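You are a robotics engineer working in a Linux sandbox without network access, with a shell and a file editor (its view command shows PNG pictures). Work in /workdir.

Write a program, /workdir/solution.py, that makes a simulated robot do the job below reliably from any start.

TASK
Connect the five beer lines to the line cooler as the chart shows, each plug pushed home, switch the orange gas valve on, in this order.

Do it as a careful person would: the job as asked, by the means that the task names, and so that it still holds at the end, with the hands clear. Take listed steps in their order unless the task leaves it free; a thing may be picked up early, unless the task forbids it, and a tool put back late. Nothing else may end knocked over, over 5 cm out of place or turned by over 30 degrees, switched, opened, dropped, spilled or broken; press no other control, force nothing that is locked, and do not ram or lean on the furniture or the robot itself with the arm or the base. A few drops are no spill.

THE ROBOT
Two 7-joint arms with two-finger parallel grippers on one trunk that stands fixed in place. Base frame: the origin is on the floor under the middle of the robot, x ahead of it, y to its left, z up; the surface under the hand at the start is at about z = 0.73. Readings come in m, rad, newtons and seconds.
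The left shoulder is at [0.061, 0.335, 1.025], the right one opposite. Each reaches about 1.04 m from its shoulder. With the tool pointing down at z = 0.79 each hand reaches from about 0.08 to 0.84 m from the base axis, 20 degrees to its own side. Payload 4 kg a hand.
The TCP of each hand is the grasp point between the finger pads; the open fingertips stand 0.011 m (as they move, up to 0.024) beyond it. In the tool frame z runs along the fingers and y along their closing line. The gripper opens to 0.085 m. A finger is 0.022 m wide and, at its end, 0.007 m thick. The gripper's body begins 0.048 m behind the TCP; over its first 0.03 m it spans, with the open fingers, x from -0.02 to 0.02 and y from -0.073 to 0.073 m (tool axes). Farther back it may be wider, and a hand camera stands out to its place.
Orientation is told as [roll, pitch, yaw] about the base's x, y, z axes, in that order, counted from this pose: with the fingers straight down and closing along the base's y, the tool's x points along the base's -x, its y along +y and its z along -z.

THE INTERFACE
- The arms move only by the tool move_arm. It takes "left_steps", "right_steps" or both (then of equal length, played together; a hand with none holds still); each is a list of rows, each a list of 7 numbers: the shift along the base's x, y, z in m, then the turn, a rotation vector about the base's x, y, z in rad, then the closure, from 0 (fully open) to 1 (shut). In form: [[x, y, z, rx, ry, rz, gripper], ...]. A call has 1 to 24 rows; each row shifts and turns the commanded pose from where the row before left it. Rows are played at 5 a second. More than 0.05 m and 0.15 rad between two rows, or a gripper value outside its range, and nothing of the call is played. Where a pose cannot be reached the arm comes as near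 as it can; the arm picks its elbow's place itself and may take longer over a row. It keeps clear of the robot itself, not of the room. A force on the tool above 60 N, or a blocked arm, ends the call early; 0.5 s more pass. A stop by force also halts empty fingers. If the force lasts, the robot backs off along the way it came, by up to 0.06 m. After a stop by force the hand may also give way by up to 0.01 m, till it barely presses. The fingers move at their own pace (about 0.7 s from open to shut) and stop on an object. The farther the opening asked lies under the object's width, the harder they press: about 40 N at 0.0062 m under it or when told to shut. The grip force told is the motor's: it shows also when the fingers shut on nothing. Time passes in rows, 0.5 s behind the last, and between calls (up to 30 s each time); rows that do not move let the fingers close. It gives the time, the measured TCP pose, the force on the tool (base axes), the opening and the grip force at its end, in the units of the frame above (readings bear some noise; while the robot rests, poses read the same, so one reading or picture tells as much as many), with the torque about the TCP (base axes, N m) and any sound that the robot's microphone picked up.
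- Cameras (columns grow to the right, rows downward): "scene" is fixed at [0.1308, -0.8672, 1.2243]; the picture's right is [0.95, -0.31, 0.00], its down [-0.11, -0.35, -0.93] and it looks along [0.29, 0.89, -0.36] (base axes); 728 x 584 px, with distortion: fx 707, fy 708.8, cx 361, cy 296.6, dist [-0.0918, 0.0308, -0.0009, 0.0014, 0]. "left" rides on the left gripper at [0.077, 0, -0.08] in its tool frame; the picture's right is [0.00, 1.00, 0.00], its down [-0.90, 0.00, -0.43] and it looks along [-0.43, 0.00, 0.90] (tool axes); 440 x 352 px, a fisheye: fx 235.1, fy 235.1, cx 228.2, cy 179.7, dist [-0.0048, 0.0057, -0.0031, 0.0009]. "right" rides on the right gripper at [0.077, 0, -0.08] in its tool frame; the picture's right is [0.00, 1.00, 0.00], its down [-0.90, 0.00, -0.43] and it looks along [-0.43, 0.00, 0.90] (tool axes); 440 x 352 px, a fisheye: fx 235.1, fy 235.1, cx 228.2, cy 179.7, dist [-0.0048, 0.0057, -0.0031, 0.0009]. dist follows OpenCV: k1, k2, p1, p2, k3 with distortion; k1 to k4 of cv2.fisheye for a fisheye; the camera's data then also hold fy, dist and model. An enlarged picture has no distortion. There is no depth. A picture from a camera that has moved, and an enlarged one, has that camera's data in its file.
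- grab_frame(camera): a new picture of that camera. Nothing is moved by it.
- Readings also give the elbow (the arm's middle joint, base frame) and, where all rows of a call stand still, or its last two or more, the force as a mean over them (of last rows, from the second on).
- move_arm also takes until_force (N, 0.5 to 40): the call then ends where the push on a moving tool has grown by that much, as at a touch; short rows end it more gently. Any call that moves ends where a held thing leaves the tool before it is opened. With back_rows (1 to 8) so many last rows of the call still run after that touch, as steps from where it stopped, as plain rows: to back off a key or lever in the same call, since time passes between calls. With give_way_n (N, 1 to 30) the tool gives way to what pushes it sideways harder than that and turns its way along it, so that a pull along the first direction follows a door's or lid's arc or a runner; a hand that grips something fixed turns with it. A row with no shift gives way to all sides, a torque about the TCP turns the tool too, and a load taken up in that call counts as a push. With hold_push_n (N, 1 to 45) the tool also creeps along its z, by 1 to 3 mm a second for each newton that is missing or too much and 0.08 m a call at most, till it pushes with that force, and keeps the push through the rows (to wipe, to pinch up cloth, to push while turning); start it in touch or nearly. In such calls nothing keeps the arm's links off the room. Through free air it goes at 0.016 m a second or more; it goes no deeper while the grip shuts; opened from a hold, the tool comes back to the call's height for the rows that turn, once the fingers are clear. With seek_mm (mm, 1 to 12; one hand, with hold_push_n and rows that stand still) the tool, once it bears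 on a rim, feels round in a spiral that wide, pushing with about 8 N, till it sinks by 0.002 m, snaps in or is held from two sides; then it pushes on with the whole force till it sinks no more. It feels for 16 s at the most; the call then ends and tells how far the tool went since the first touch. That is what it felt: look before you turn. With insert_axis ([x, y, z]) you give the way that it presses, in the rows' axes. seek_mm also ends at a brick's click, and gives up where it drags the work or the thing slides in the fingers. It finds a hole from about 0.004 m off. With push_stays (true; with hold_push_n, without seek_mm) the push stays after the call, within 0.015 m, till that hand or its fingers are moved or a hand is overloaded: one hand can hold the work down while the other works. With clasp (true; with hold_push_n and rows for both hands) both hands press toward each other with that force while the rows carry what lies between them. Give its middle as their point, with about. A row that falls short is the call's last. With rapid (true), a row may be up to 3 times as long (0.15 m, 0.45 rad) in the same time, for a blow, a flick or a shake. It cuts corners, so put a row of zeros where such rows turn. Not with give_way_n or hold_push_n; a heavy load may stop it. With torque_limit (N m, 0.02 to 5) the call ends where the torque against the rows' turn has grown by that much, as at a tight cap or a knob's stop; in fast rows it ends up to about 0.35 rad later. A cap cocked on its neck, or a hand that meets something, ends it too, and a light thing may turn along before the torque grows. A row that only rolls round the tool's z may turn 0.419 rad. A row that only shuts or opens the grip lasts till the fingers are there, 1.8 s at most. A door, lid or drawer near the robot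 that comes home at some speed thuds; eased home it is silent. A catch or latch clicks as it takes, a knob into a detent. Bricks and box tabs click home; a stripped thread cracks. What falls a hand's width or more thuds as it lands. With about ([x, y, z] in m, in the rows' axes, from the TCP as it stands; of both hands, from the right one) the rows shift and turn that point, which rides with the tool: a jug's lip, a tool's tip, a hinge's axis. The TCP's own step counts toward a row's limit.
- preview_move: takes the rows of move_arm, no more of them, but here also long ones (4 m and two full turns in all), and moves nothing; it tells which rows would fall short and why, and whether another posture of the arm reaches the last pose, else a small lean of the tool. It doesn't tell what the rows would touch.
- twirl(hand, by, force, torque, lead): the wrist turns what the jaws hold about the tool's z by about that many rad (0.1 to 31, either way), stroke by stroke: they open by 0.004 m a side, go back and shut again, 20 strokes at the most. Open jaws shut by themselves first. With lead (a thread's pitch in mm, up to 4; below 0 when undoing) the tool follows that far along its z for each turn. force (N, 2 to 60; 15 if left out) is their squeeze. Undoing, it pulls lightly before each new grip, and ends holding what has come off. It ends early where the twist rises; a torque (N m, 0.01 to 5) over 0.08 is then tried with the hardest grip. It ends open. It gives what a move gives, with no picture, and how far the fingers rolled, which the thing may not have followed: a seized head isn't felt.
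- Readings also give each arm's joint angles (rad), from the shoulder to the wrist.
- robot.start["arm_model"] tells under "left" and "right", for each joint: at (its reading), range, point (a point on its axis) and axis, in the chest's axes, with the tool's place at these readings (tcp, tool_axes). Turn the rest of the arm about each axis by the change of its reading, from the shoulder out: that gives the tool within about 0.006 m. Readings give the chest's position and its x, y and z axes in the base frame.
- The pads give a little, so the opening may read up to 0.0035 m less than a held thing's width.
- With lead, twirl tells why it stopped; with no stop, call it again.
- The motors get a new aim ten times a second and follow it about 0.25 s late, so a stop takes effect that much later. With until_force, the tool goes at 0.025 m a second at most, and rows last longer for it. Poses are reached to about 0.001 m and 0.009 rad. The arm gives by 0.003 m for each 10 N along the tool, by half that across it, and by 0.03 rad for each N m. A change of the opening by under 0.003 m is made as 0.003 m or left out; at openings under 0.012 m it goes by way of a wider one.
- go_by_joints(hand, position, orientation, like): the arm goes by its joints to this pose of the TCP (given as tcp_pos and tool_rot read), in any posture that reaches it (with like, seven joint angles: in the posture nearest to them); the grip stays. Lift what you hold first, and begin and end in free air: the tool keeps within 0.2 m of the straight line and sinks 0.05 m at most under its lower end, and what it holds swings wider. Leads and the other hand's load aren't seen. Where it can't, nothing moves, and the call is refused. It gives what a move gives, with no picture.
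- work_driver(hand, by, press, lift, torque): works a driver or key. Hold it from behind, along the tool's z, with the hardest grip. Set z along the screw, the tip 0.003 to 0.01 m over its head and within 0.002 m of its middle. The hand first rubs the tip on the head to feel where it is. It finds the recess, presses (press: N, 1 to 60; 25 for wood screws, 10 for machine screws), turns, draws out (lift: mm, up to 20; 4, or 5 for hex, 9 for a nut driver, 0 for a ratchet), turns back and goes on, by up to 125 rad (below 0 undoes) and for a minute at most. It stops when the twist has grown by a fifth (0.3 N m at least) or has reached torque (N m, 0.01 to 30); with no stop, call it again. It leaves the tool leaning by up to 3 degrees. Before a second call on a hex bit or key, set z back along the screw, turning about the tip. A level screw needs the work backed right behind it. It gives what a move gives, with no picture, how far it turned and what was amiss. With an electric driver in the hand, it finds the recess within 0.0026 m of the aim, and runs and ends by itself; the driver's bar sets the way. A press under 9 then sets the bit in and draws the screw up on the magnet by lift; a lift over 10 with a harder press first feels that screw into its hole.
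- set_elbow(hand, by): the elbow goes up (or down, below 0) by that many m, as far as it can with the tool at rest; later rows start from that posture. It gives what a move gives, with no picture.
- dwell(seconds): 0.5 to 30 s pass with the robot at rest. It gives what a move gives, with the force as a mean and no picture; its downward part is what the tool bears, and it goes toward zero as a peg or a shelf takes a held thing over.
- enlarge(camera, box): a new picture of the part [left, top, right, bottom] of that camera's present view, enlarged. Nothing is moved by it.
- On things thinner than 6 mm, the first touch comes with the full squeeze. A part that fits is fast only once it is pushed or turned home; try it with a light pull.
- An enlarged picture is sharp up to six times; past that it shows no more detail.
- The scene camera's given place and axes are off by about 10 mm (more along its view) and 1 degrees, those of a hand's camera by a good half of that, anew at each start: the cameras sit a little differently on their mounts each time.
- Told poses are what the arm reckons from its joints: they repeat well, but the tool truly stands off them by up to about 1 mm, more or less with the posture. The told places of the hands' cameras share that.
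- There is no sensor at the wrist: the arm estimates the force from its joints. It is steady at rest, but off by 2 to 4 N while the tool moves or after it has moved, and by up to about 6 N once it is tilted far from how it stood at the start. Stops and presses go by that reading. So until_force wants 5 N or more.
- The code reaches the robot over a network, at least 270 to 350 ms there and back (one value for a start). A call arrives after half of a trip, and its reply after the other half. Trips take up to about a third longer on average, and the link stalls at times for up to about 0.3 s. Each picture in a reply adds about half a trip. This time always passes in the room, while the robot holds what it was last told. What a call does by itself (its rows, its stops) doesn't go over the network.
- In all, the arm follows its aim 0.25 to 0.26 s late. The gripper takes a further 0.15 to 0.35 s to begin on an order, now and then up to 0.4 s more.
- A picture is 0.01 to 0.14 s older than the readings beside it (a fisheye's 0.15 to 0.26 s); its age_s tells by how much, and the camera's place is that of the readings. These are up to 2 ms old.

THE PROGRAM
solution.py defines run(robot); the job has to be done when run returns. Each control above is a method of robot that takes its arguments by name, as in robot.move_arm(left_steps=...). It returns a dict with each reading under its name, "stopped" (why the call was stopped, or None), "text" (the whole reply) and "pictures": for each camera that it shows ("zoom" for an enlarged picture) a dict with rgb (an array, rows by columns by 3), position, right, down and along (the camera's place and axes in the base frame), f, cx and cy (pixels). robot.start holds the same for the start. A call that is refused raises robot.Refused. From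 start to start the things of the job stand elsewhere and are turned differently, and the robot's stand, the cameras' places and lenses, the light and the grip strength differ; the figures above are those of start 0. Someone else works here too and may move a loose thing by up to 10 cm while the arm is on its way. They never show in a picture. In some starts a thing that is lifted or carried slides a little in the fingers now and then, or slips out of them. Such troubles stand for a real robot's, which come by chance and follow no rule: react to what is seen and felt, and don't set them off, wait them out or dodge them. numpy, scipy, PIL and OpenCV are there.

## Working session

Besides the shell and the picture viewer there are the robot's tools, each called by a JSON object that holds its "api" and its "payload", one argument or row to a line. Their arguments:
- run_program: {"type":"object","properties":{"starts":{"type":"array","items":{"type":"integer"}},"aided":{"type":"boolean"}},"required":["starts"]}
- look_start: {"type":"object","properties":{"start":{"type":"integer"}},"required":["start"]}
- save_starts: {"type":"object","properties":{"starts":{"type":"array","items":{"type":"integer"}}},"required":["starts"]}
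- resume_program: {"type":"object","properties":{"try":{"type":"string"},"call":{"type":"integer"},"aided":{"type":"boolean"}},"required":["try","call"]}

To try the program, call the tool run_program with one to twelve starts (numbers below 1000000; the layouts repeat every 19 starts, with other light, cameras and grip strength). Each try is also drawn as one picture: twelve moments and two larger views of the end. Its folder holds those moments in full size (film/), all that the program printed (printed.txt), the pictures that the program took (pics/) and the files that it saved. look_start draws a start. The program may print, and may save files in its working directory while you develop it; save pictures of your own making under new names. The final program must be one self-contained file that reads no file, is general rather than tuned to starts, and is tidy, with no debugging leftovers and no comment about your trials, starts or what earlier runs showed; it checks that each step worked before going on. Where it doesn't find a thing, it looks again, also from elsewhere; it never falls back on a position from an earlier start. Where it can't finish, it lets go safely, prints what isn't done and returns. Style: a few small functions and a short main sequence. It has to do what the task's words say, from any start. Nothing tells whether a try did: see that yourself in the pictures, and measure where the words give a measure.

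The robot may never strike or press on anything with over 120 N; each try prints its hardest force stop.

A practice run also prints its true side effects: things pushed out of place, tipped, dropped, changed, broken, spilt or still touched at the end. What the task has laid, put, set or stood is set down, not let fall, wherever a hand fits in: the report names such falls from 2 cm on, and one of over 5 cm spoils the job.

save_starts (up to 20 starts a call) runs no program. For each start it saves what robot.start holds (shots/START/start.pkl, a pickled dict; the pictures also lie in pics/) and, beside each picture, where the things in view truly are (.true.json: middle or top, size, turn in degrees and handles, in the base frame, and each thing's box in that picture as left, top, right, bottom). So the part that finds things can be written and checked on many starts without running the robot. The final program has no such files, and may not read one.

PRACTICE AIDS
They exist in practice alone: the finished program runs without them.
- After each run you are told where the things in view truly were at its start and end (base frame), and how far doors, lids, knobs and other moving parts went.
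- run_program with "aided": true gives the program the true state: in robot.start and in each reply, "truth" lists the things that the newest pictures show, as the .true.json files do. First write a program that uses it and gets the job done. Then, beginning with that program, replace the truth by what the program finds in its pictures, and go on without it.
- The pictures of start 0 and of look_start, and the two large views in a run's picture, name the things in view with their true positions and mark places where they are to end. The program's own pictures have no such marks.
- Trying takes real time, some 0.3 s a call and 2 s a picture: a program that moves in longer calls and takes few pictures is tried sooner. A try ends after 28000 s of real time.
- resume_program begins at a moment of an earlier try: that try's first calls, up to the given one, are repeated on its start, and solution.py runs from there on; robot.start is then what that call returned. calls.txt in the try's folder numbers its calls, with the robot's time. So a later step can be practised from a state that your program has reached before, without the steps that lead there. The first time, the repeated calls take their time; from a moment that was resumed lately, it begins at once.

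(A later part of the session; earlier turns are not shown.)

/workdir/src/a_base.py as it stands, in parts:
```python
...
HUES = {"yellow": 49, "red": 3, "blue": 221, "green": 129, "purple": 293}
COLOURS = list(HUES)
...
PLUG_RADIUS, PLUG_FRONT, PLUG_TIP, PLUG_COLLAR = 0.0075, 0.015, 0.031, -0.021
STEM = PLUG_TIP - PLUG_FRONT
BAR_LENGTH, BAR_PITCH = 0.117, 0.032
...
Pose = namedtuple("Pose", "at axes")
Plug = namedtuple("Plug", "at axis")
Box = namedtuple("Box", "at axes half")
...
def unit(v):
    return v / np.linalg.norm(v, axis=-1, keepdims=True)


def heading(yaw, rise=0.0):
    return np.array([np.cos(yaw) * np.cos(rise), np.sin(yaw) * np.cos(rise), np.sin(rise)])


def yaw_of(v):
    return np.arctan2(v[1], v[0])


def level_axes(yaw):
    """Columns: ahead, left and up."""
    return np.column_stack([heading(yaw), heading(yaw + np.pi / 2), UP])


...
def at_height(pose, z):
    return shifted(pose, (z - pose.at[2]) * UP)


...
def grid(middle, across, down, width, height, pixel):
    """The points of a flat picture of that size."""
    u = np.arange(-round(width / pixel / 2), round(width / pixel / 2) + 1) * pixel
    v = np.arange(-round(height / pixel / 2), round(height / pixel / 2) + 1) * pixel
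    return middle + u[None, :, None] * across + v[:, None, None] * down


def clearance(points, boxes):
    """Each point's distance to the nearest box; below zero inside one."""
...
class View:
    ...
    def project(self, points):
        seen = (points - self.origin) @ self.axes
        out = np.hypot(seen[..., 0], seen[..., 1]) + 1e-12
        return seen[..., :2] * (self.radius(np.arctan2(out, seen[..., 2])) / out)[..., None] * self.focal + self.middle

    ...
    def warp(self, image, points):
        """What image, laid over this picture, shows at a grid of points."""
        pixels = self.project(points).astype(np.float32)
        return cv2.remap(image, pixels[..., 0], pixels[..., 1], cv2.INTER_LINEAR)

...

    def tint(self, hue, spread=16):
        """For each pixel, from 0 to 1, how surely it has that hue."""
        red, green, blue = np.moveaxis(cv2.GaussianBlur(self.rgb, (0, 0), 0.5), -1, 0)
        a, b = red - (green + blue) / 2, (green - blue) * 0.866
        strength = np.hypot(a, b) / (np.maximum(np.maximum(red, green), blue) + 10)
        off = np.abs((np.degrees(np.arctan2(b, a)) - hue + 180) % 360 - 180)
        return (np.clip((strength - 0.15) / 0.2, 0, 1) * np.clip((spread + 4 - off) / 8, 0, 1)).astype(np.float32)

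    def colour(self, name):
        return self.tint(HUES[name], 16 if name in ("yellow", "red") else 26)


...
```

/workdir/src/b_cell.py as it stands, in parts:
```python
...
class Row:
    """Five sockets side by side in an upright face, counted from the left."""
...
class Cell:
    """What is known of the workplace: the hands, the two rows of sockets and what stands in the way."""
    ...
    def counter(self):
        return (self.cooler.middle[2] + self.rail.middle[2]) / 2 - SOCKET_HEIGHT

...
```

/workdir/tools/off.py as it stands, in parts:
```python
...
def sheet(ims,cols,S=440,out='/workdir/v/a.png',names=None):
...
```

View /workdir/v/a.png

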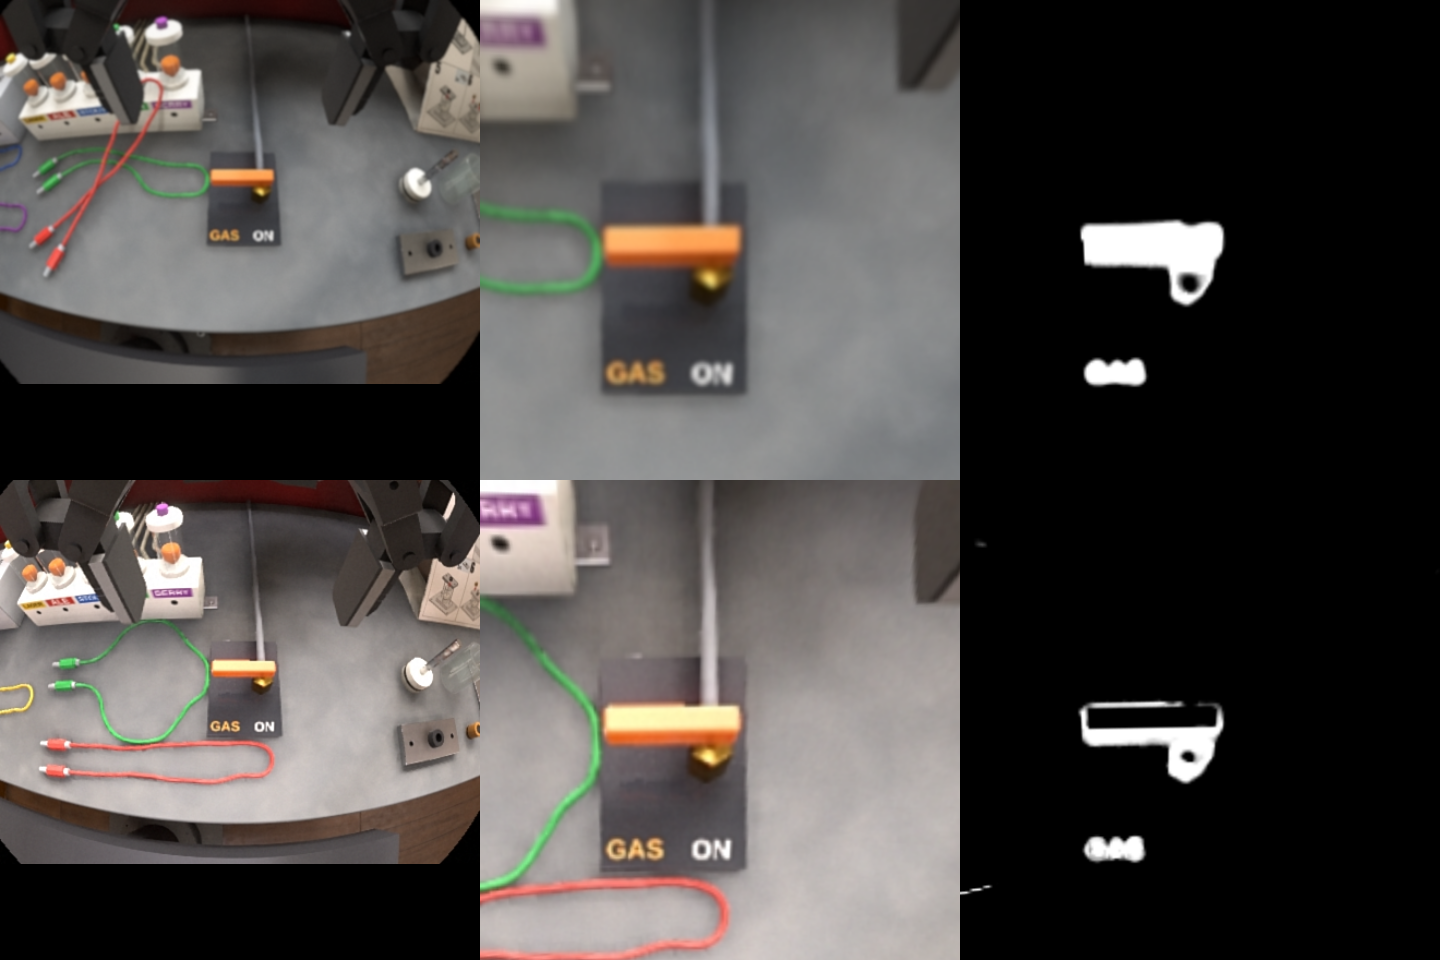

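```bash
cd /workdir/src; cat > c_plugs.py <<'E'


# ---------------------------------------------------------------- seeing plugs

def plug_stencil():
    """Places in a plug's own plane (mm) and weights that favour colour on its body and line, and none elsewhere."""
    parts = ((-12, 12, (0, 3, 5), 1.0), (-30, -24, (0, 1), 0.3), (-12, 12, (11,), -0.3), (19, 31, (0, 2, 5), -0.6),
             (-19, -17, (0, 2, 4), -0.2), (-30, -20, (7,), -0.2))
    places, weights = [], []
    for first, last, asides, weight in parts:
        part = list(itertools.product(range(first, last + 1, 2), {*asides, *(-v for v in asides)}))
        places += part
        weights += [weight / len(part)] * len(part)
    return np.array(places), np.array(weights)


def hidden(cell, view, points):
    """Whether an obstacle stands between the camera and each point."""
    steps = np.arange(0, 0.2, 0.003)[:, None]
    return clearance(points[:, None] + steps * unit(view.origin - points)[:, None], cell.obstacles).min(1) < 0.002


def spot_plugs(cell, view, colour):
    """The loose plugs of that colour that the view shows, taken to lie on the counter."""
    points = grid(at_height(Pose(view.origin, None), cell.counter + PLUG_RADIUS).at, *np.eye(3)[:2], 0.7, 0.7, 0.001)
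    plan = view.warp(view.colour(colour), points)
    thick = (cv2.blur(plan, (9, 9)) > 0.75) & (cv2.blur(plan, (41, 41)) < 0.75)
    seeds = np.argwhere(thick[40:-40, 40:-40]) + 40
    places, weights = plug_stencil()
    yaws = np.linspace(-np.pi, np.pi, 72, endpoint=False)
    offsets = [np.round(places @ level_axes(yaw)[1::-1, :2].T).astype(int) for yaw in yaws]
    scores = np.array([plan[seeds[:, :1] + offset[:, 0], seeds[:, 1:] + offset[:, 1]] @ weights for offset in offsets])
    plugs = []
    while scores.size and scores.max() > 0.72:
        turn, seed = np.unravel_index(scores.argmax(), scores.shape)
        plug = Plug(points[tuple(seeds[seed])], heading(yaws[turn]))
        scores[:, clearance(points[tuple(seeds.T)], [plug_box(plug)]) < 0.002] = 0
        if not hidden(cell, view, plug.at[None])[0]:
            plugs.append(plug)
    return plugs


def plug_box(plug):
    middle, half = (PLUG_TIP + PLUG_COLLAR) / 2, (PLUG_TIP - PLUG_COLLAR) / 2
    return Box(plug.at + middle * plug.axis, level_axes(yaw_of(plug.axis)), np.array([half, PLUG_RADIUS, PLUG_RADIUS]))


def sketch(plug, origin, rays, blur, bleed):
    """How much of the plug's colour each ray would meet, and whether it passes close to the plug."""
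    slant = rays @ plug.axis
    sine = np.sqrt(1 - slant ** 2)
    offset = origin - plug.at
    aside = np.abs(np.cross(rays, plug.axis) @ offset) / sine
    along = (offset @ plug.axis - slant * (rays @ offset)) / sine ** 2
    parts = [(PLUG_FRONT, PLUG_TIP, 0.004, 0), (-PLUG_FRONT, PLUG_FRONT, PLUG_RADIUS, 1),
             (PLUG_COLLAR, -PLUG_FRONT, 0.005, 0), (PLUG_COLLAR - 0.01, PLUG_COLLAR, LINE_RADIUS, 1)]
    parts.sort(key=lambda part: -max(part[0] - offset @ plug.axis, offset @ plug.axis - part[1]))
    colour = np.zeros(len(rays))
    for first, last, radius, coloured in parts:
        chord = np.abs(slant) * np.sqrt(np.maximum(radius ** 2 - aside ** 2, 0))
        inside = np.minimum(radius - aside, np.minimum(along - first, last - along) * sine + chord)
        colour += (coloured - colour) * np.clip(0.5 + (inside + (2 * coloured - 1) * bleed) / blur, 0, 1)
    return colour, (aside < PLUG_RADIUS + 0.002) & (along > PLUG_COLLAR - 0.002) & (along < PLUG_TIP)


def fit_plug(views, colour, guess, axes, spread):
    """The plug that best explains the views, and how ill it does so (0 to 1).

    It may differ from the guess by about spread: three shifts along the columns of axes, then three turns about them.
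    """
    def varied(values):
        change = values[:6] * spread
        return Plug(guess.at + axes @ change[:3], Rotation.from_rotvec(axes @ change[3:]).apply(guess.axis))

    def misses(values):
        found = [(sketch(varied(values), origin, rays, blur, 0.0002 * values[6])[0] - seen) * 0.6
                 for origin, rays, seen in samples]
        return np.concatenate([*found, values])

    tints, values = [view.colour(colour) for view in views], np.zeros(7)
    for blur in (0.005, 0.0025, 0.0012):
        plug, samples = varied(values), []
        for view, tint in zip(views, tints):
            across = unit(np.cross(plug.axis, plug.at - view.origin))
            points = grid(plug.at, across, unit(np.cross(plug.at - view.origin, across)), 0.028, 0.07, 0.0005)
            seen = cv2.GaussianBlur(view.warp(tint, points), (0, 0), 0.25 * blur / 0.0005).ravel()
            rays = unit(points.reshape(-1, 3) - view.origin)
            near = sketch(plug, view.origin, rays, blur, 0)[1]
            samples.append((view.origin, rays[near], seen[near]))
        result = optimize.least_squares(misses, values, diff_step=None, max_nfev=25)
        values = result.x
    return varied(values), np.abs(result.fun[:-7]).mean() / 0.6
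E
sed -i 's/^STEM = PLUG_TIP - PLUG_FRONT/LINE_RADIUS = 0.0025/' a_base.py
cd /workdir; cat > t7.py <<'E'
import sys,time; sys.path.insert(0,'/workdir/tools')
from off import *
def fake_cell(truth):
    p=[x for x in truth if 'valve' in x['name']][0]['pivot']
    c=Cell.__new__(Cell); c.rail=Row(np.array([p[0]+.105,p[1]+.235,.77]),0,.06); c.cooler=Row(c.rail.middle+(0,.34,0),0,.05); c.fixtures=[]; c.seated=set(); c.last_seen={}
    return c
def overlay(v,plugs):
    im=np.ascontiguousarray(v.rgb.astype(np.uint8))
    for p in plugs:
        a,b=v.project(np.array([p.at-0.015*p.axis,p.at+.031*p.axis])); cv2.arrowedLine(im,tuple(map(int,a)),tuple(map(int,b)),(0,255,255),1)
    return im[::-1,::-1]
if __name__=='__main__':
  for s in (2,8):
    T=sum([view(f'/workdir/runs/007_start{s}/v0{n}').d['truth'] for n in (27,23)],[])
    c=fake_cell(T)
    for n in (23,24,25,26):
        v=view(f'/workdir/runs/007_start{s}/v0{n}')
        for col in COLOURS:
            t=time.time(); ps=spot_plugs(c,v,col); t1=time.time()-t
            for p in ps:
                t=time.time(); f,bad=fit_plug([v],col,p,np.eye(3),np.array([.003,.003,.0001,0,0,.1])); t2=time.time()-t
                tr=[np.array(x['centre']) for x in T if x['name']==col+' plug']
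                e=min([f.at+.005*f.axis-x for x in tr],key=np.linalg.norm)
                print(s,n,col,f.at,round(np.degrees(yaw_of(f.axis))),'err',np.round(e*1000,1),'bad',round(bad,3),round(t1,2),round(t2,2))
E
python3 t7.py
```

```text
2 23 yellow [0.28   0.4004 0.7375] 77 err [ 0.1 -0.7  0.5] bad 0.075 0.3 0.12
2 23 yellow [0.2451 0.4084 0.7375] 77 err [ 0.2 -0.7  0.5] bad 0.076 0.3 0.09
2 23 yellow [0.1919 0.1556 0.7375] -81 err [ -53.3 -263.3    0.5] bad 0.283 0.3 0.14
2 23 yellow [0.198  0.2215 0.7375] 83 err [ -47.4 -187.6    0.5] bad 0.292 0.3 0.15
2 23 yellow [0.2076 0.1401 0.7375] 175 err [ -78.4 -265.5    0.5] bad 0.296 0.3 0.13
2 23 yellow [0.2372 0.3719 0.7375] -110 err [-10.5 -46.8   0.5] bad 0.271 0.3 0.17
2 23 yellow [0.2291 0.156  0.7375] -122 err [ -54.5 -254.3    0.5] bad 0.328 0.3 0.14
2 23 yellow [0.272  0.3636 0.7375] -110 err [-10.7 -47.1   0.5] bad 0.273 0.3 0.16
2 23 red [0.3774 0.7056 0.7375] 178 err [ 72.4 732.7   0.5] bad 0.101 0.11 0.12
2 23 red [0.4969 0.7052 0.7375] -137 err [193.3 728.8   0.5] bad 0.194 0.11 0.14
2 23 blue [0.4081 0.3604 0.7375] 107 err [0.7 0.2 0.5] bad 0.066 0.12 0.09
2 23 blue [0.4417 0.3712 0.7375] 107 err [ 0.2 -0.   0.5] bad 0.074 0.12 0.1
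2 23 blue [0.4264 0.1126 0.7375] -54 err [  23.3 -256.5    0.5] bad 0.319 0.12 0.14
2 23 blue [0.4515 0.3351 0.7375] -68 err [ 13.4 -45.6   0.5] bad 0.263 0.12 0.17
2 23 blue [0.4221 0.2203 0.7375] 77 err [  17.2 -139.9    0.5] bad 0.207 0.12 0.14
2 23 blue [0.4177 0.3238 0.7375] -68 err [ 13.6 -45.8   0.5] bad 0.269 0.12 0.17
2 23 blue [0.4648 0.1171 0.7375] -108 err [  57.3 -252.7    0.5] bad 0.312 0.12 0.16
2 23 green [0.621  0.5064 0.7375] -61 err [209.5 498.1   0.5] bad 0.19 0.07 0.14
2 23 green [0.6065 0.5376 0.7375] 116 err [190.3 538.1   0.5] bad 0.209 0.07 0.14
2 23 purple [0.3222 0.3024 0.7375] 88 err [ 0.4 -0.6  0.5] bad 0.068 0.1 0.08
2 23 purple [0.3575 0.3004 0.7375] 86 err [-0.1 -0.6  0.5] bad 0.071 0.1 0.11
2 23 purple [0.5772 0.4909 0.7375] -63 err [221.5 180.4   0.5] bad 0.201 0.1 0.1
2 23 purple [0.5596 0.5286 0.7375] 113 err [199.7 227.2   0.5] bad 0.208 0.1 0.1
2 24 yellow [0.246  0.409  0.7375] 77 err [ 1.1 -0.1  0.5] bad 0.038 0.09 0.08
2 24 yellow [0.2809 0.4011 0.7375] 77 err [ 1.  -0.1  0.5] bad 0.043 0.09 0.08
2 24 blue [0.4084 0.3613 0.7375] 107 err [0.9 1.  0.5] bad 0.047 0.07 0.08
2 24 blue [0.4424 0.3721 0.7375] 108 err [0.9 0.9 0.5] bad 0.051 0.07 0.1
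2 24 purple [0.3582 0.3013 0.7375] 87 err [0.5 0.3 0.5] bad 0.05 0.07 0.09
2 24 purple [0.3226 0.3032 0.7375] 87 err [0.8 0.2 0.5] bad 0.058 0.07 0.08
2 25 yellow [0.1891 0.1545 0.7375] -96 err [ -57.5 -264.5    0.5] bad 0.193 0.26 0.16
2 25 yellow [0.2238 0.1431 0.7375] -117 err [ -59.4 -267.4    0.5] bad 0.249 0.26 0.14
2 25 yellow [0.211  0.2551 0.7375] 67 err [ -33.  -154.3    0.5] bad 0.326 0.26 0.13
2 25 yellow [0.1948 0.1403 0.7375] -54 err [ -48.3 -277.8    0.5] bad 0.206 0.26 0.12
2 25 yellow [0.1988 0.2244 0.7375] 75 err [ -45.9 -184.7    0.5] bad 0.294 0.26 0.16
2 25 yellow [0.2108 0.1348 0.7375] -174 err [ -75.2 -271.7    0.5] bad 0.275 0.26 0.11
2 25 red [ 0.2739 -0.0603  0.7375] 151 err [-0.5  0.1  0.5] bad 0.07 0.29 0.11
2 25 red [ 0.3032 -0.0306  0.7375] 130 err [-0.   0.3  0.5] bad 0.072 0.29 0.08
2 25 red [ 0.437  -0.1832  0.7375] -44 err [ 140.6 -159.6    0.5] bad 0.183 0.29 0.1
2 25 red [ 0.3971 -0.1331  0.7375] -39 err [ 101.  -109.2    0.5] bad 0.296 0.29 0.11
2 25 red [ 0.3594 -0.1041  0.7375] -32 err [ 63.6 -79.7   0.5] bad 0.299 0.29 0.16
2 25 red [ 0.3641 -0.1072  0.7375] -44 err [ 67.6 -83.7   0.5] bad 0.291 0.29 0.17
2 25 red [ 0.3071 -0.0793  0.7375] -39 err [ 41.  -24.5   0.5] bad 0.273 0.29 0.15
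2 25 green [ 0.3881 -0.0205  0.7375] 126 err [0.2 0.5 0.5] bad 0.076 0.08 0.08
2 25 green [0.4168 0.0008 0.7375] 127 err [-0.2  0.8  0.5] bad 0.072 0.08 0.1
2 26 yellow [0.2242 0.143  0.7375] -111 err [ -58.5 -267.6    0.5] bad 0.241 0.08 0.14
2 26 red [ 0.3038 -0.0302  0.7375] 130 err [0.6 0.6 0.5] bad 0.04 0.14 0.1
2 26 red [ 0.2744 -0.0598  0.7375] 151 err [0.  0.6 0.5] bad 0.036 0.14 0.09
2 26 red [ 0.3641 -0.1061  0.7375] -43 err [ 67.8 -82.5   0.5] bad 0.313 0.14 0.16
2 26 red [ 0.3969 -0.1324  0.7375] -33 err [ 101.  -108.2    0.5] bad 0.326 0.14 0.1
2 26 red [ 0.448  -0.1511  0.7375] -31 err [ 152.3 -126.7    0.5] bad 0.243 0.14 0.16
2 26 green [ 0.3883 -0.0202  0.7375] 127 err [0.3 0.8 0.5] bad 0.042 0.07 0.06
2 26 green [0.417  0.0012 0.7375] 127 err [0.  1.2 0.5] bad 0.038 0.07 0.07
8 23 yellow [0.297  0.3322 0.7375] 96 err [ 0.4  0.2 -0.5] bad 0.098 0.14 0.11
8 23 yellow [0.3162 0.3333 0.7375] 107 err [-0.3 -2.  -4.5] bad 0.126 0.14 0.12
8 23 yellow [0.3031 0.3329 0.7375] 62 err [ 9.4  0.3 -0.5] bad 0.116 0.14 0.13
8 23 yellow [0.3253 0.2951 0.7375] -70 err [ 12.  -49.6  -4.5] bad 0.236 0.14 0.12
8 23 red [0.3767 0.7548 0.7375] 179 err [ 93.7 767.    0.5] bad 0.103 0.09 0.1
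8 23 red [0.4887 0.7547 0.7375] 5 err [215.7 767.1   0.5] bad 0.168 0.09 0.13
8 23 blue [0.4721 0.4895 0.7375] 77 err [1.2 0.4 0.5] bad 0.074 0.1 0.08
8 23 blue [0.507  0.4806 0.7375] 75 err [ 1.3 -0.6  0.5] bad 0.07 0.1 0.05
8 23 blue [0.4916 0.4429 0.7375] -117 err [-17.6 -47.6   0.5] bad 0.269 0.1 0.15
8 23 green [0.6018 0.6073 0.7375] 113 err [201.8 612.9   0.5] bad 0.188 0.07 0.1
8 23 green [0.6247 0.558  0.7375] -62 err [229.  554.5   0.5] bad 0.192 0.07 0.11
8 23 purple [0.4081 0.462  0.7375] 67 err [ 1.  -0.4  0.5] bad 0.059 0.07 0.11
8 23 purple [0.3742 0.4759 0.7375] 68 err [ 0.1 -0.5  0.5] bad 0.064 0.07 0.08
8 23 purple [0.5797 0.5398 0.7375] -66 err [172.7  68.3   0.5] bad 0.195 0.07 0.09
8 24 yellow [0.3174 0.3338 0.7375] 105 err [ 1.  -1.3 -4.5] bad 0.08 0.1 0.08
8 24 yellow [0.2975 0.3328 0.7375] 97 err [ 0.9  0.8 -0.5] bad 0.097 0.1 0.08
8 24 blue [0.5075 0.4815 0.7375] 76 err [1.7 0.3 0.5] bad 0.042 0.09 0.11
8 24 blue [0.4726 0.4899 0.7375] 76 err [1.8 0.7 0.5] bad 0.04 0.09 0.1
8 24 purple [0.4084 0.4628 0.7375] 68 err [1.3 0.4 0.5] bad 0.033 0.07 0.09
8 24 purple [0.3747 0.4766 0.7375] 68 err [0.5 0.3 0.5] bad 0.04 0.07 0.08
8 25 yellow [0.3239 0.0715 0.7375] -70 err [  29.6 -270.2   -0.5] bad 0.243 0.18 0.11
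8 25 yellow [ 0.3849 -0.2818  0.7375] 88 err [  89.1 -613.8   -0.5] bad 0.201 0.18 0.17
8 25 yellow [0.3595 0.0787 0.7375] -87 err [  44.8 -266.3   -4.5] bad 0.242 0.18 0.16
8 25 yellow [ 0.3853 -0.3172  0.7375] -91 err [  89.2 -659.2   -0.5] bad 0.262 0.18 0.13
8 25 yellow [0.3136 0.1886 0.7375] 87 err [  17.8 -143.4   -0.5] bad 0.285 0.18 0.17
8 25 yellow [0.3055 0.254  0.7375] 99 err [  8.7 -78.1  -0.5] bad 0.326 0.18 0.17
8 25 yellow [0.3121 0.1479 0.7375] 88 err [  16.3 -184.1   -0.5] bad 0.284 0.18 0.17
8 25 red [ 0.243  -0.0215  0.7375] 96 err [ 0.5 -0.5  0.5] bad 0.078 0.29 0.09
8 25 red [ 0.2788 -0.0173  0.7375] 96 err [ 0.3 -0.3  0.5] bad 0.077 0.29 0.06
8 25 red [ 0.3003 -0.2706  0.7375] -109 err [  20.6 -263.4    0.5] bad 0.341 0.29 0.15
8 25 red [ 0.2648 -0.2758  0.7375] -67 err [  24.7 -264.4    0.5] bad 0.314 0.29 0.12
8 25 red [ 0.2475 -0.0589  0.7375] -74 err [  6.8 -47.7   0.5] bad 0.259 0.29 0.17
8 25 red [ 0.2833 -0.055   0.7375] -74 err [  6.7 -47.8   0.5] bad 0.262 0.29 0.18
8 25 green [ 0.3995 -0.0058  0.7375] 96 err [1.  0.2 0.5] bad 0.061 0.08 0.1
8 25 green [ 0.3641 -0.0093  0.7375] 95 err [ 0.6 -0.3  0.5] bad 0.057 0.08 0.06
8 25 green [ 0.3733 -0.2138  0.7375] 175 err [   5.3 -209.3    0.5] bad 0.243 0.08 0.15
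8 25 green [ 0.3932 -0.2143  0.7375] 3 err [  35.2 -210.1    0.5] bad 0.272 0.08 0.14
8 26 red [ 0.2437 -0.0203  0.7375] 96 err [1.2 0.6 0.5] bad 0.042 0.08 0.13
8 26 red [ 0.2795 -0.0163  0.7375] 96 err [1.  0.7 0.5] bad 0.047 0.08 0.07
8 26 green [ 0.3645 -0.0083  0.7375] 96 err [1.1 0.7 0.5] bad 0.032 0.07 0.08
8 26 green [ 0.4002 -0.0048  0.7375] 96 err [1.7 1.2 0.5] bad 0.035 0.07 0.08
```

```bash
cd /workdir; cat > t8.py <<'E'
import sys,time; sys.path.insert(0,'/workdir/tools')
from off import *
def tint2(self,hue,spread):
    red, green, blue = np.moveaxis(cv2.GaussianBlur(self.rgb, (0, 0), 0.5), -1, 0)
    a, b = red - (green + blue) / 2, (green - blue) * 0.866
    off = np.abs((np.degrees(np.arctan2(b, a)) - hue + 180) % 360 - 180)
    chroma=np.hypot(a,b)*np.clip((spread + 4 - off) / 8, 0, 1)
    strength = chroma / (np.maximum(np.maximum(red, green), blue) + 10)
    share=chroma/(cv2.dilate(chroma,np.ones((7,7)))+1)
    return np.minimum(np.clip((strength - 0.15) / 0.2, 0, 1), np.clip((share-0.25)/0.4,0,1)).astype(np.float32)
ims=[]
for f,col,p in [('007_start8/v023','yellow',(.305,.32)),('007_start8/v024','yellow',(.305,.32)),('007_start2/v023','blue',(.425,.35)),('007_start2/v024','blue',(.425,.35)),('007_start8/v026','red',(.26,-.03)),('007_start8/v024','purple',(.39,.46))]:
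    v=view('/workdir/runs/'+f); g=grid(np.array([*p,.7375]),-np.eye(3)[1],-np.eye(3)[0],.1,.1,.00033)
    ims+=[v.warp(v.rgb,g),255*v.warp(v.colour(col),g),255*v.warp(tint2(v,HUES[col],16 if col in('yellow','red') else 26),g)]
sheet(ims,6,280)
E
python3 t8.py; ls runs/005_start0 | head -60
```

```text
c0.pkl
c1.pkl
c10.pkl
c11.pkl
c12.pkl
c13.pkl
c2.pkl
c3.pkl
c4.pkl
c5.pkl
c6.pkl
c7.pkl
c8.pkl
c9.pkl
calls.txt
film
film.png
p0.pkl
p1.pkl
p3.pkl
pics
printed.txt
q1.pkl
q2.pkl
q4.pkl
solution.py
```

View /workdir/v/a.png

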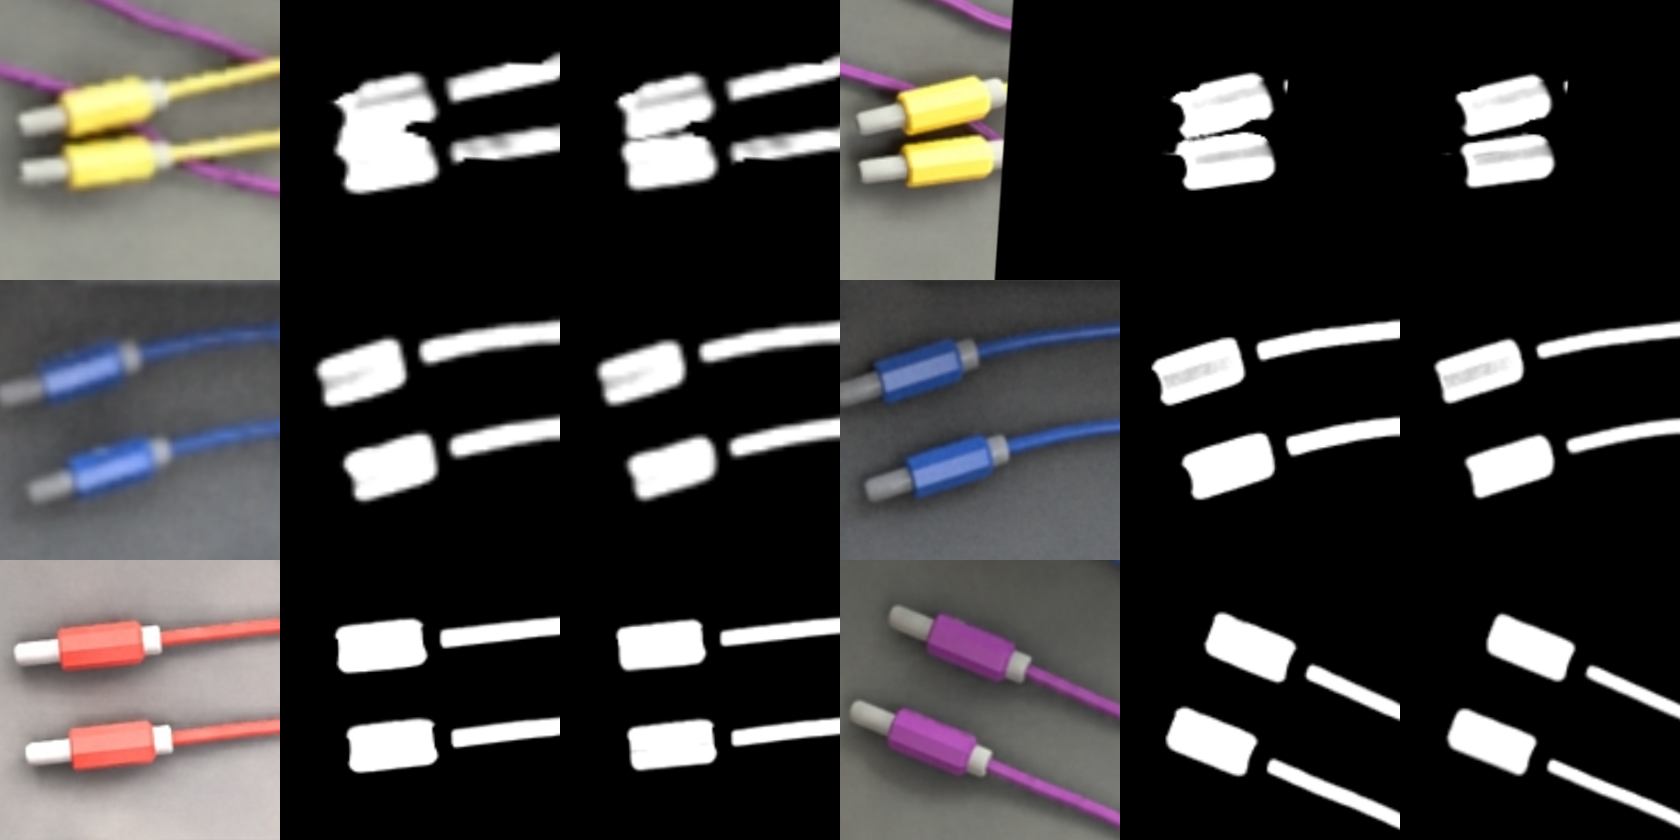

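```bash
cd /workdir; python3 - <<'E'
import re
s=open('src/a_base.py').read()
a=s.index('    def tint(self'); b=s.index('    def colour(self')
s=s[:a]+'''    def tint(self, hue, spread=16):
        """For each pixel, from 0 to 1, how surely it has that hue; a blurred edge is cut at about half."""
        red, green, blue = np.moveaxis(cv2.GaussianBlur(self.rgb, (0, 0), 0.5), -1, 0)
        a, b = red - (green + blue) / 2, (green - blue) * 0.866
        off = np.abs((np.degrees(np.arctan2(b, a)) - hue + 180) % 360 - 180)
        chroma = np.hypot(a, b) * np.clip((spread + 4 - off) / 8, 0, 1)
        strength = chroma / (np.maximum(np.maximum(red, green), blue) + 10)
        share = chroma / (cv2.dilate(chroma, np.ones((7, 7))) + 1)
        return np.clip(np.minimum((strength - 0.14) / 0.16, (share - 0.25) / 0.35), 0, 1).astype(np.float32)

'''+s[b:]
open('src/a_base.py','w').write(s)
s=open('src/c_plugs.py').read()
s=s.replace("            plugs.append(plug)","            plugs.append(plug); SC.append(sc)").replace("        plug = Plug(points[tuple(seeds[seed])]","        sc = scores.max()\n        plug = Plug(points[tuple(seeds[seed])]")+"\nSC=[]\n"
open('/tmp/c_dbg.py','w').write(s)
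E
sed -e 's/^if __name__/exec(open("\/tmp\/c_dbg.py").read())\nif __name__/' -e "s/round(t1,2),round(t2,2)/'score',round(SC.pop(0),2), 'TRUE' if np.linalg.norm(e)<.007 else 'FALSE'/" t7.py > /tmp/t7.py; python3 /tmp/t7.py | awk '{print $NF, $(NF-1), $(NF-3), $1,$2,$3,$4,$5,$6,$7}' | sort
```

```text
FALSE 0.72 0.315 2 25 yellow [0.2139 0.2658 0.7375] 69
FALSE 0.73 0.219 2 23 blue [0.4221 0.2188 0.7375] 76
FALSE 0.73 0.285 2 23 yellow [0.1987 0.2258 0.7375] 83
FALSE 0.74 0.219 2 23 blue [0.458 0.1805 0.7375] 100
FALSE 0.74 0.304 8 25 red [ 0.2974 -0.2796 0.7375]
FALSE 0.75 0.25 2 25 blue [0.4288 0.1029 0.7375] -68
FALSE 0.76 0.168 8 23 red [0.4889 0.7551 0.7375] 3
FALSE 0.76 0.225 2 25 blue [0.4584 0.1625 0.7375] -95
FALSE 0.76 0.272 8 23 blue [0.492 0.4438 0.7375] -115
FALSE 0.76 0.288 8 25 green [ 0.3912 -0.2139 0.7375]
FALSE 0.77 0.162 2 23 red [0.1968 0.2679 0.7375] 94
FALSE 0.77 0.255 2 25 green [ 0.4372 -0.031 0.7375]
FALSE 0.77 0.309 8 25 red [ 0.2647 -0.2763 0.7375]
FALSE 0.77 0.321 2 23 blue [0.4267 0.1119 0.7375] -54
FALSE 0.79 0.193 2 23 red [0.4977 0.706 0.7375] -137
FALSE 0.8 0.213 2 25 red [ 0.4367 -0.1831 0.7375]
FALSE 0.8 0.301 2 23 blue [0.464 0.1141 0.7375] -113
FALSE 0.8 0.322 2 25 yellow [0.1964 0.2179 0.7375] -110
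FALSE 0.81 0.161 8 23 yellow [0.303 0.3323 0.7375] 61
FALSE 0.81 0.24 2 25 yellow [0.2241 0.1432 0.7375] -113
FALSE 0.83 0.292 2 23 yellow [0.1925 0.1533 0.7375] -67
FALSE 0.83 0.325 2 26 red [ 0.3645 -0.1067 0.7375]
FALSE 0.84 0.103 2 23 red [0.3773 0.7057 0.7375] 178
FALSE 0.84 0.103 8 23 red [0.377 0.755 0.7375] 179
FALSE 0.84 0.196 8 23 purple [0.5798 0.5397 0.7375] -67
FALSE 0.85 0.347 2 26 red [ 0.396 -0.1317 0.7375]
FALSE 0.86 0.234 2 25 red [ 0.471 -0.1638 0.7375]
FALSE 0.87 0.224 2 25 yellow [0.1901 0.1512 0.7375] -91
FALSE 0.88 0.194 8 23 green [0.6246 0.5581 0.7375] -66
FALSE 0.9 0.327 2 25 red [ 0.397 -0.1335 0.7375]
FALSE 0.91 0.3 2 25 red [ 0.3615 -0.1053 0.7375]
FALSE 0.95 0.216 8 25 yellow [ 0.3857 -0.3172 0.7375]
FALSE 0.96 0.21 2 23 green [0.6066 0.5371 0.7375] 109
FALSE 0.99 0.149 8 25 yellow [ 0.3851 -0.2829 0.7375]
FALSE 0.99 0.183 2 23 green [0.6211 0.5063 0.7375] -61
FALSE 0.99 0.201 2 23 purple [0.5593 0.5291 0.7375] 112
FALSE 1.0 0.184 8 23 green [0.6018 0.6071 0.7375] 114
FALSE 1.0 0.188 2 23 purple [0.5775 0.4903 0.7375] -64
TRUE 1.0 0.056 8 24 yellow [0.2975 0.3326 0.7375] 98
TRUE 1.03 0.053 8 24 yellow [0.3175 0.3337 0.7375] 104
TRUE 1.21 0.098 8 23 yellow [0.3166 0.333 0.7375] 108
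TRUE 1.22 0.085 8 23 yellow [0.2972 0.3321 0.7375] 97
TRUE 1.27 0.06 8 23 blue [0.4721 0.4898 0.7375] 77
TRUE 1.29 0.046 8 23 purple [0.3744 0.4759 0.7375] 68
TRUE 1.29 0.046 8 23 purple [0.4082 0.4619 0.7375] 67
TRUE 1.29 0.05 2 23 blue [0.4416 0.3713 0.7375] 107
TRUE 1.29 0.052 2 23 blue [0.4077 0.3603 0.7375] 107
TRUE 1.29 0.053 8 23 blue [0.5072 0.4807 0.7375] 75
TRUE 1.29 0.054 2 25 green [0.4168 0.0009 0.7375] 127
TRUE 1.29 0.056 2 25 green [ 0.3881 -0.0206 0.7375]
TRUE 1.29 0.058 2 23 purple [0.3219 0.3023 0.7375] 88
TRUE 1.3 0.018 2 24 yellow [0.2459 0.4089 0.7375] 77
TRUE 1.3 0.02 2 26 red [ 0.2744 -0.06 0.7375]
TRUE 1.3 0.02 2 26 red [ 0.3038 -0.0303 0.7375]
TRUE 1.3 0.021 2 24 yellow [0.2809 0.401 0.7375] 77
TRUE 1.3 0.021 8 26 green [ 0.4002 -0.0048 0.7375]
TRUE 1.3 0.023 8 24 purple [0.4084 0.4627 0.7375] 68
TRUE 1.3 0.023 8 26 green [ 0.3645 -0.0083 0.7375]
TRUE 1.3 0.024 2 24 blue [0.4424 0.3722 0.7375] 108
TRUE 1.3 0.024 8 24 blue [0.4726 0.4898 0.7375] 76
TRUE 1.3 0.025 8 26 red [ 0.244 -0.0204 0.7375]
TRUE 1.3 0.026 2 26 green [0.417 0.0011 0.7375] 126
TRUE 1.3 0.027 2 26 green [ 0.3882 -0.0202 0.7375]
TRUE 1.3 0.027 8 24 blue [0.5076 0.4814 0.7375] 76
TRUE 1.3 0.028 8 24 purple [0.3746 0.4766 0.7375] 68
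TRUE 1.3 0.029 8 26 red [ 0.2797 -0.0165 0.7375]
TRUE 1.3 0.03 2 24 blue [0.4083 0.3611 0.7375] 108
TRUE 1.3 0.043 2 23 yellow [0.2452 0.4083 0.7375] 77
TRUE 1.3 0.046 2 24 purple [0.3582 0.3012 0.7375] 87
TRUE 1.3 0.047 2 23 yellow [0.2803 0.4004 0.7375] 77
TRUE 1.3 0.049 8 25 green [ 0.364 -0.0093 0.7375]
TRUE 1.3 0.05 8 25 green [ 0.3996 -0.0058 0.7375]
TRUE 1.3 0.051 2 25 red [ 0.2736 -0.0604 0.7375]
TRUE 1.3 0.052 2 25 red [ 0.3031 -0.0306 0.7375]
TRUE 1.3 0.053 2 24 purple [0.3225 0.303 0.7375] 87
TRUE 1.3 0.056 8 25 red [ 0.2433 -0.0214 0.7375]
TRUE 1.3 0.057 8 25 red [ 0.2791 -0.0173 0.7375]
TRUE 1.3 0.063 2 23 purple [0.3575 0.3003 0.7375] 87
```

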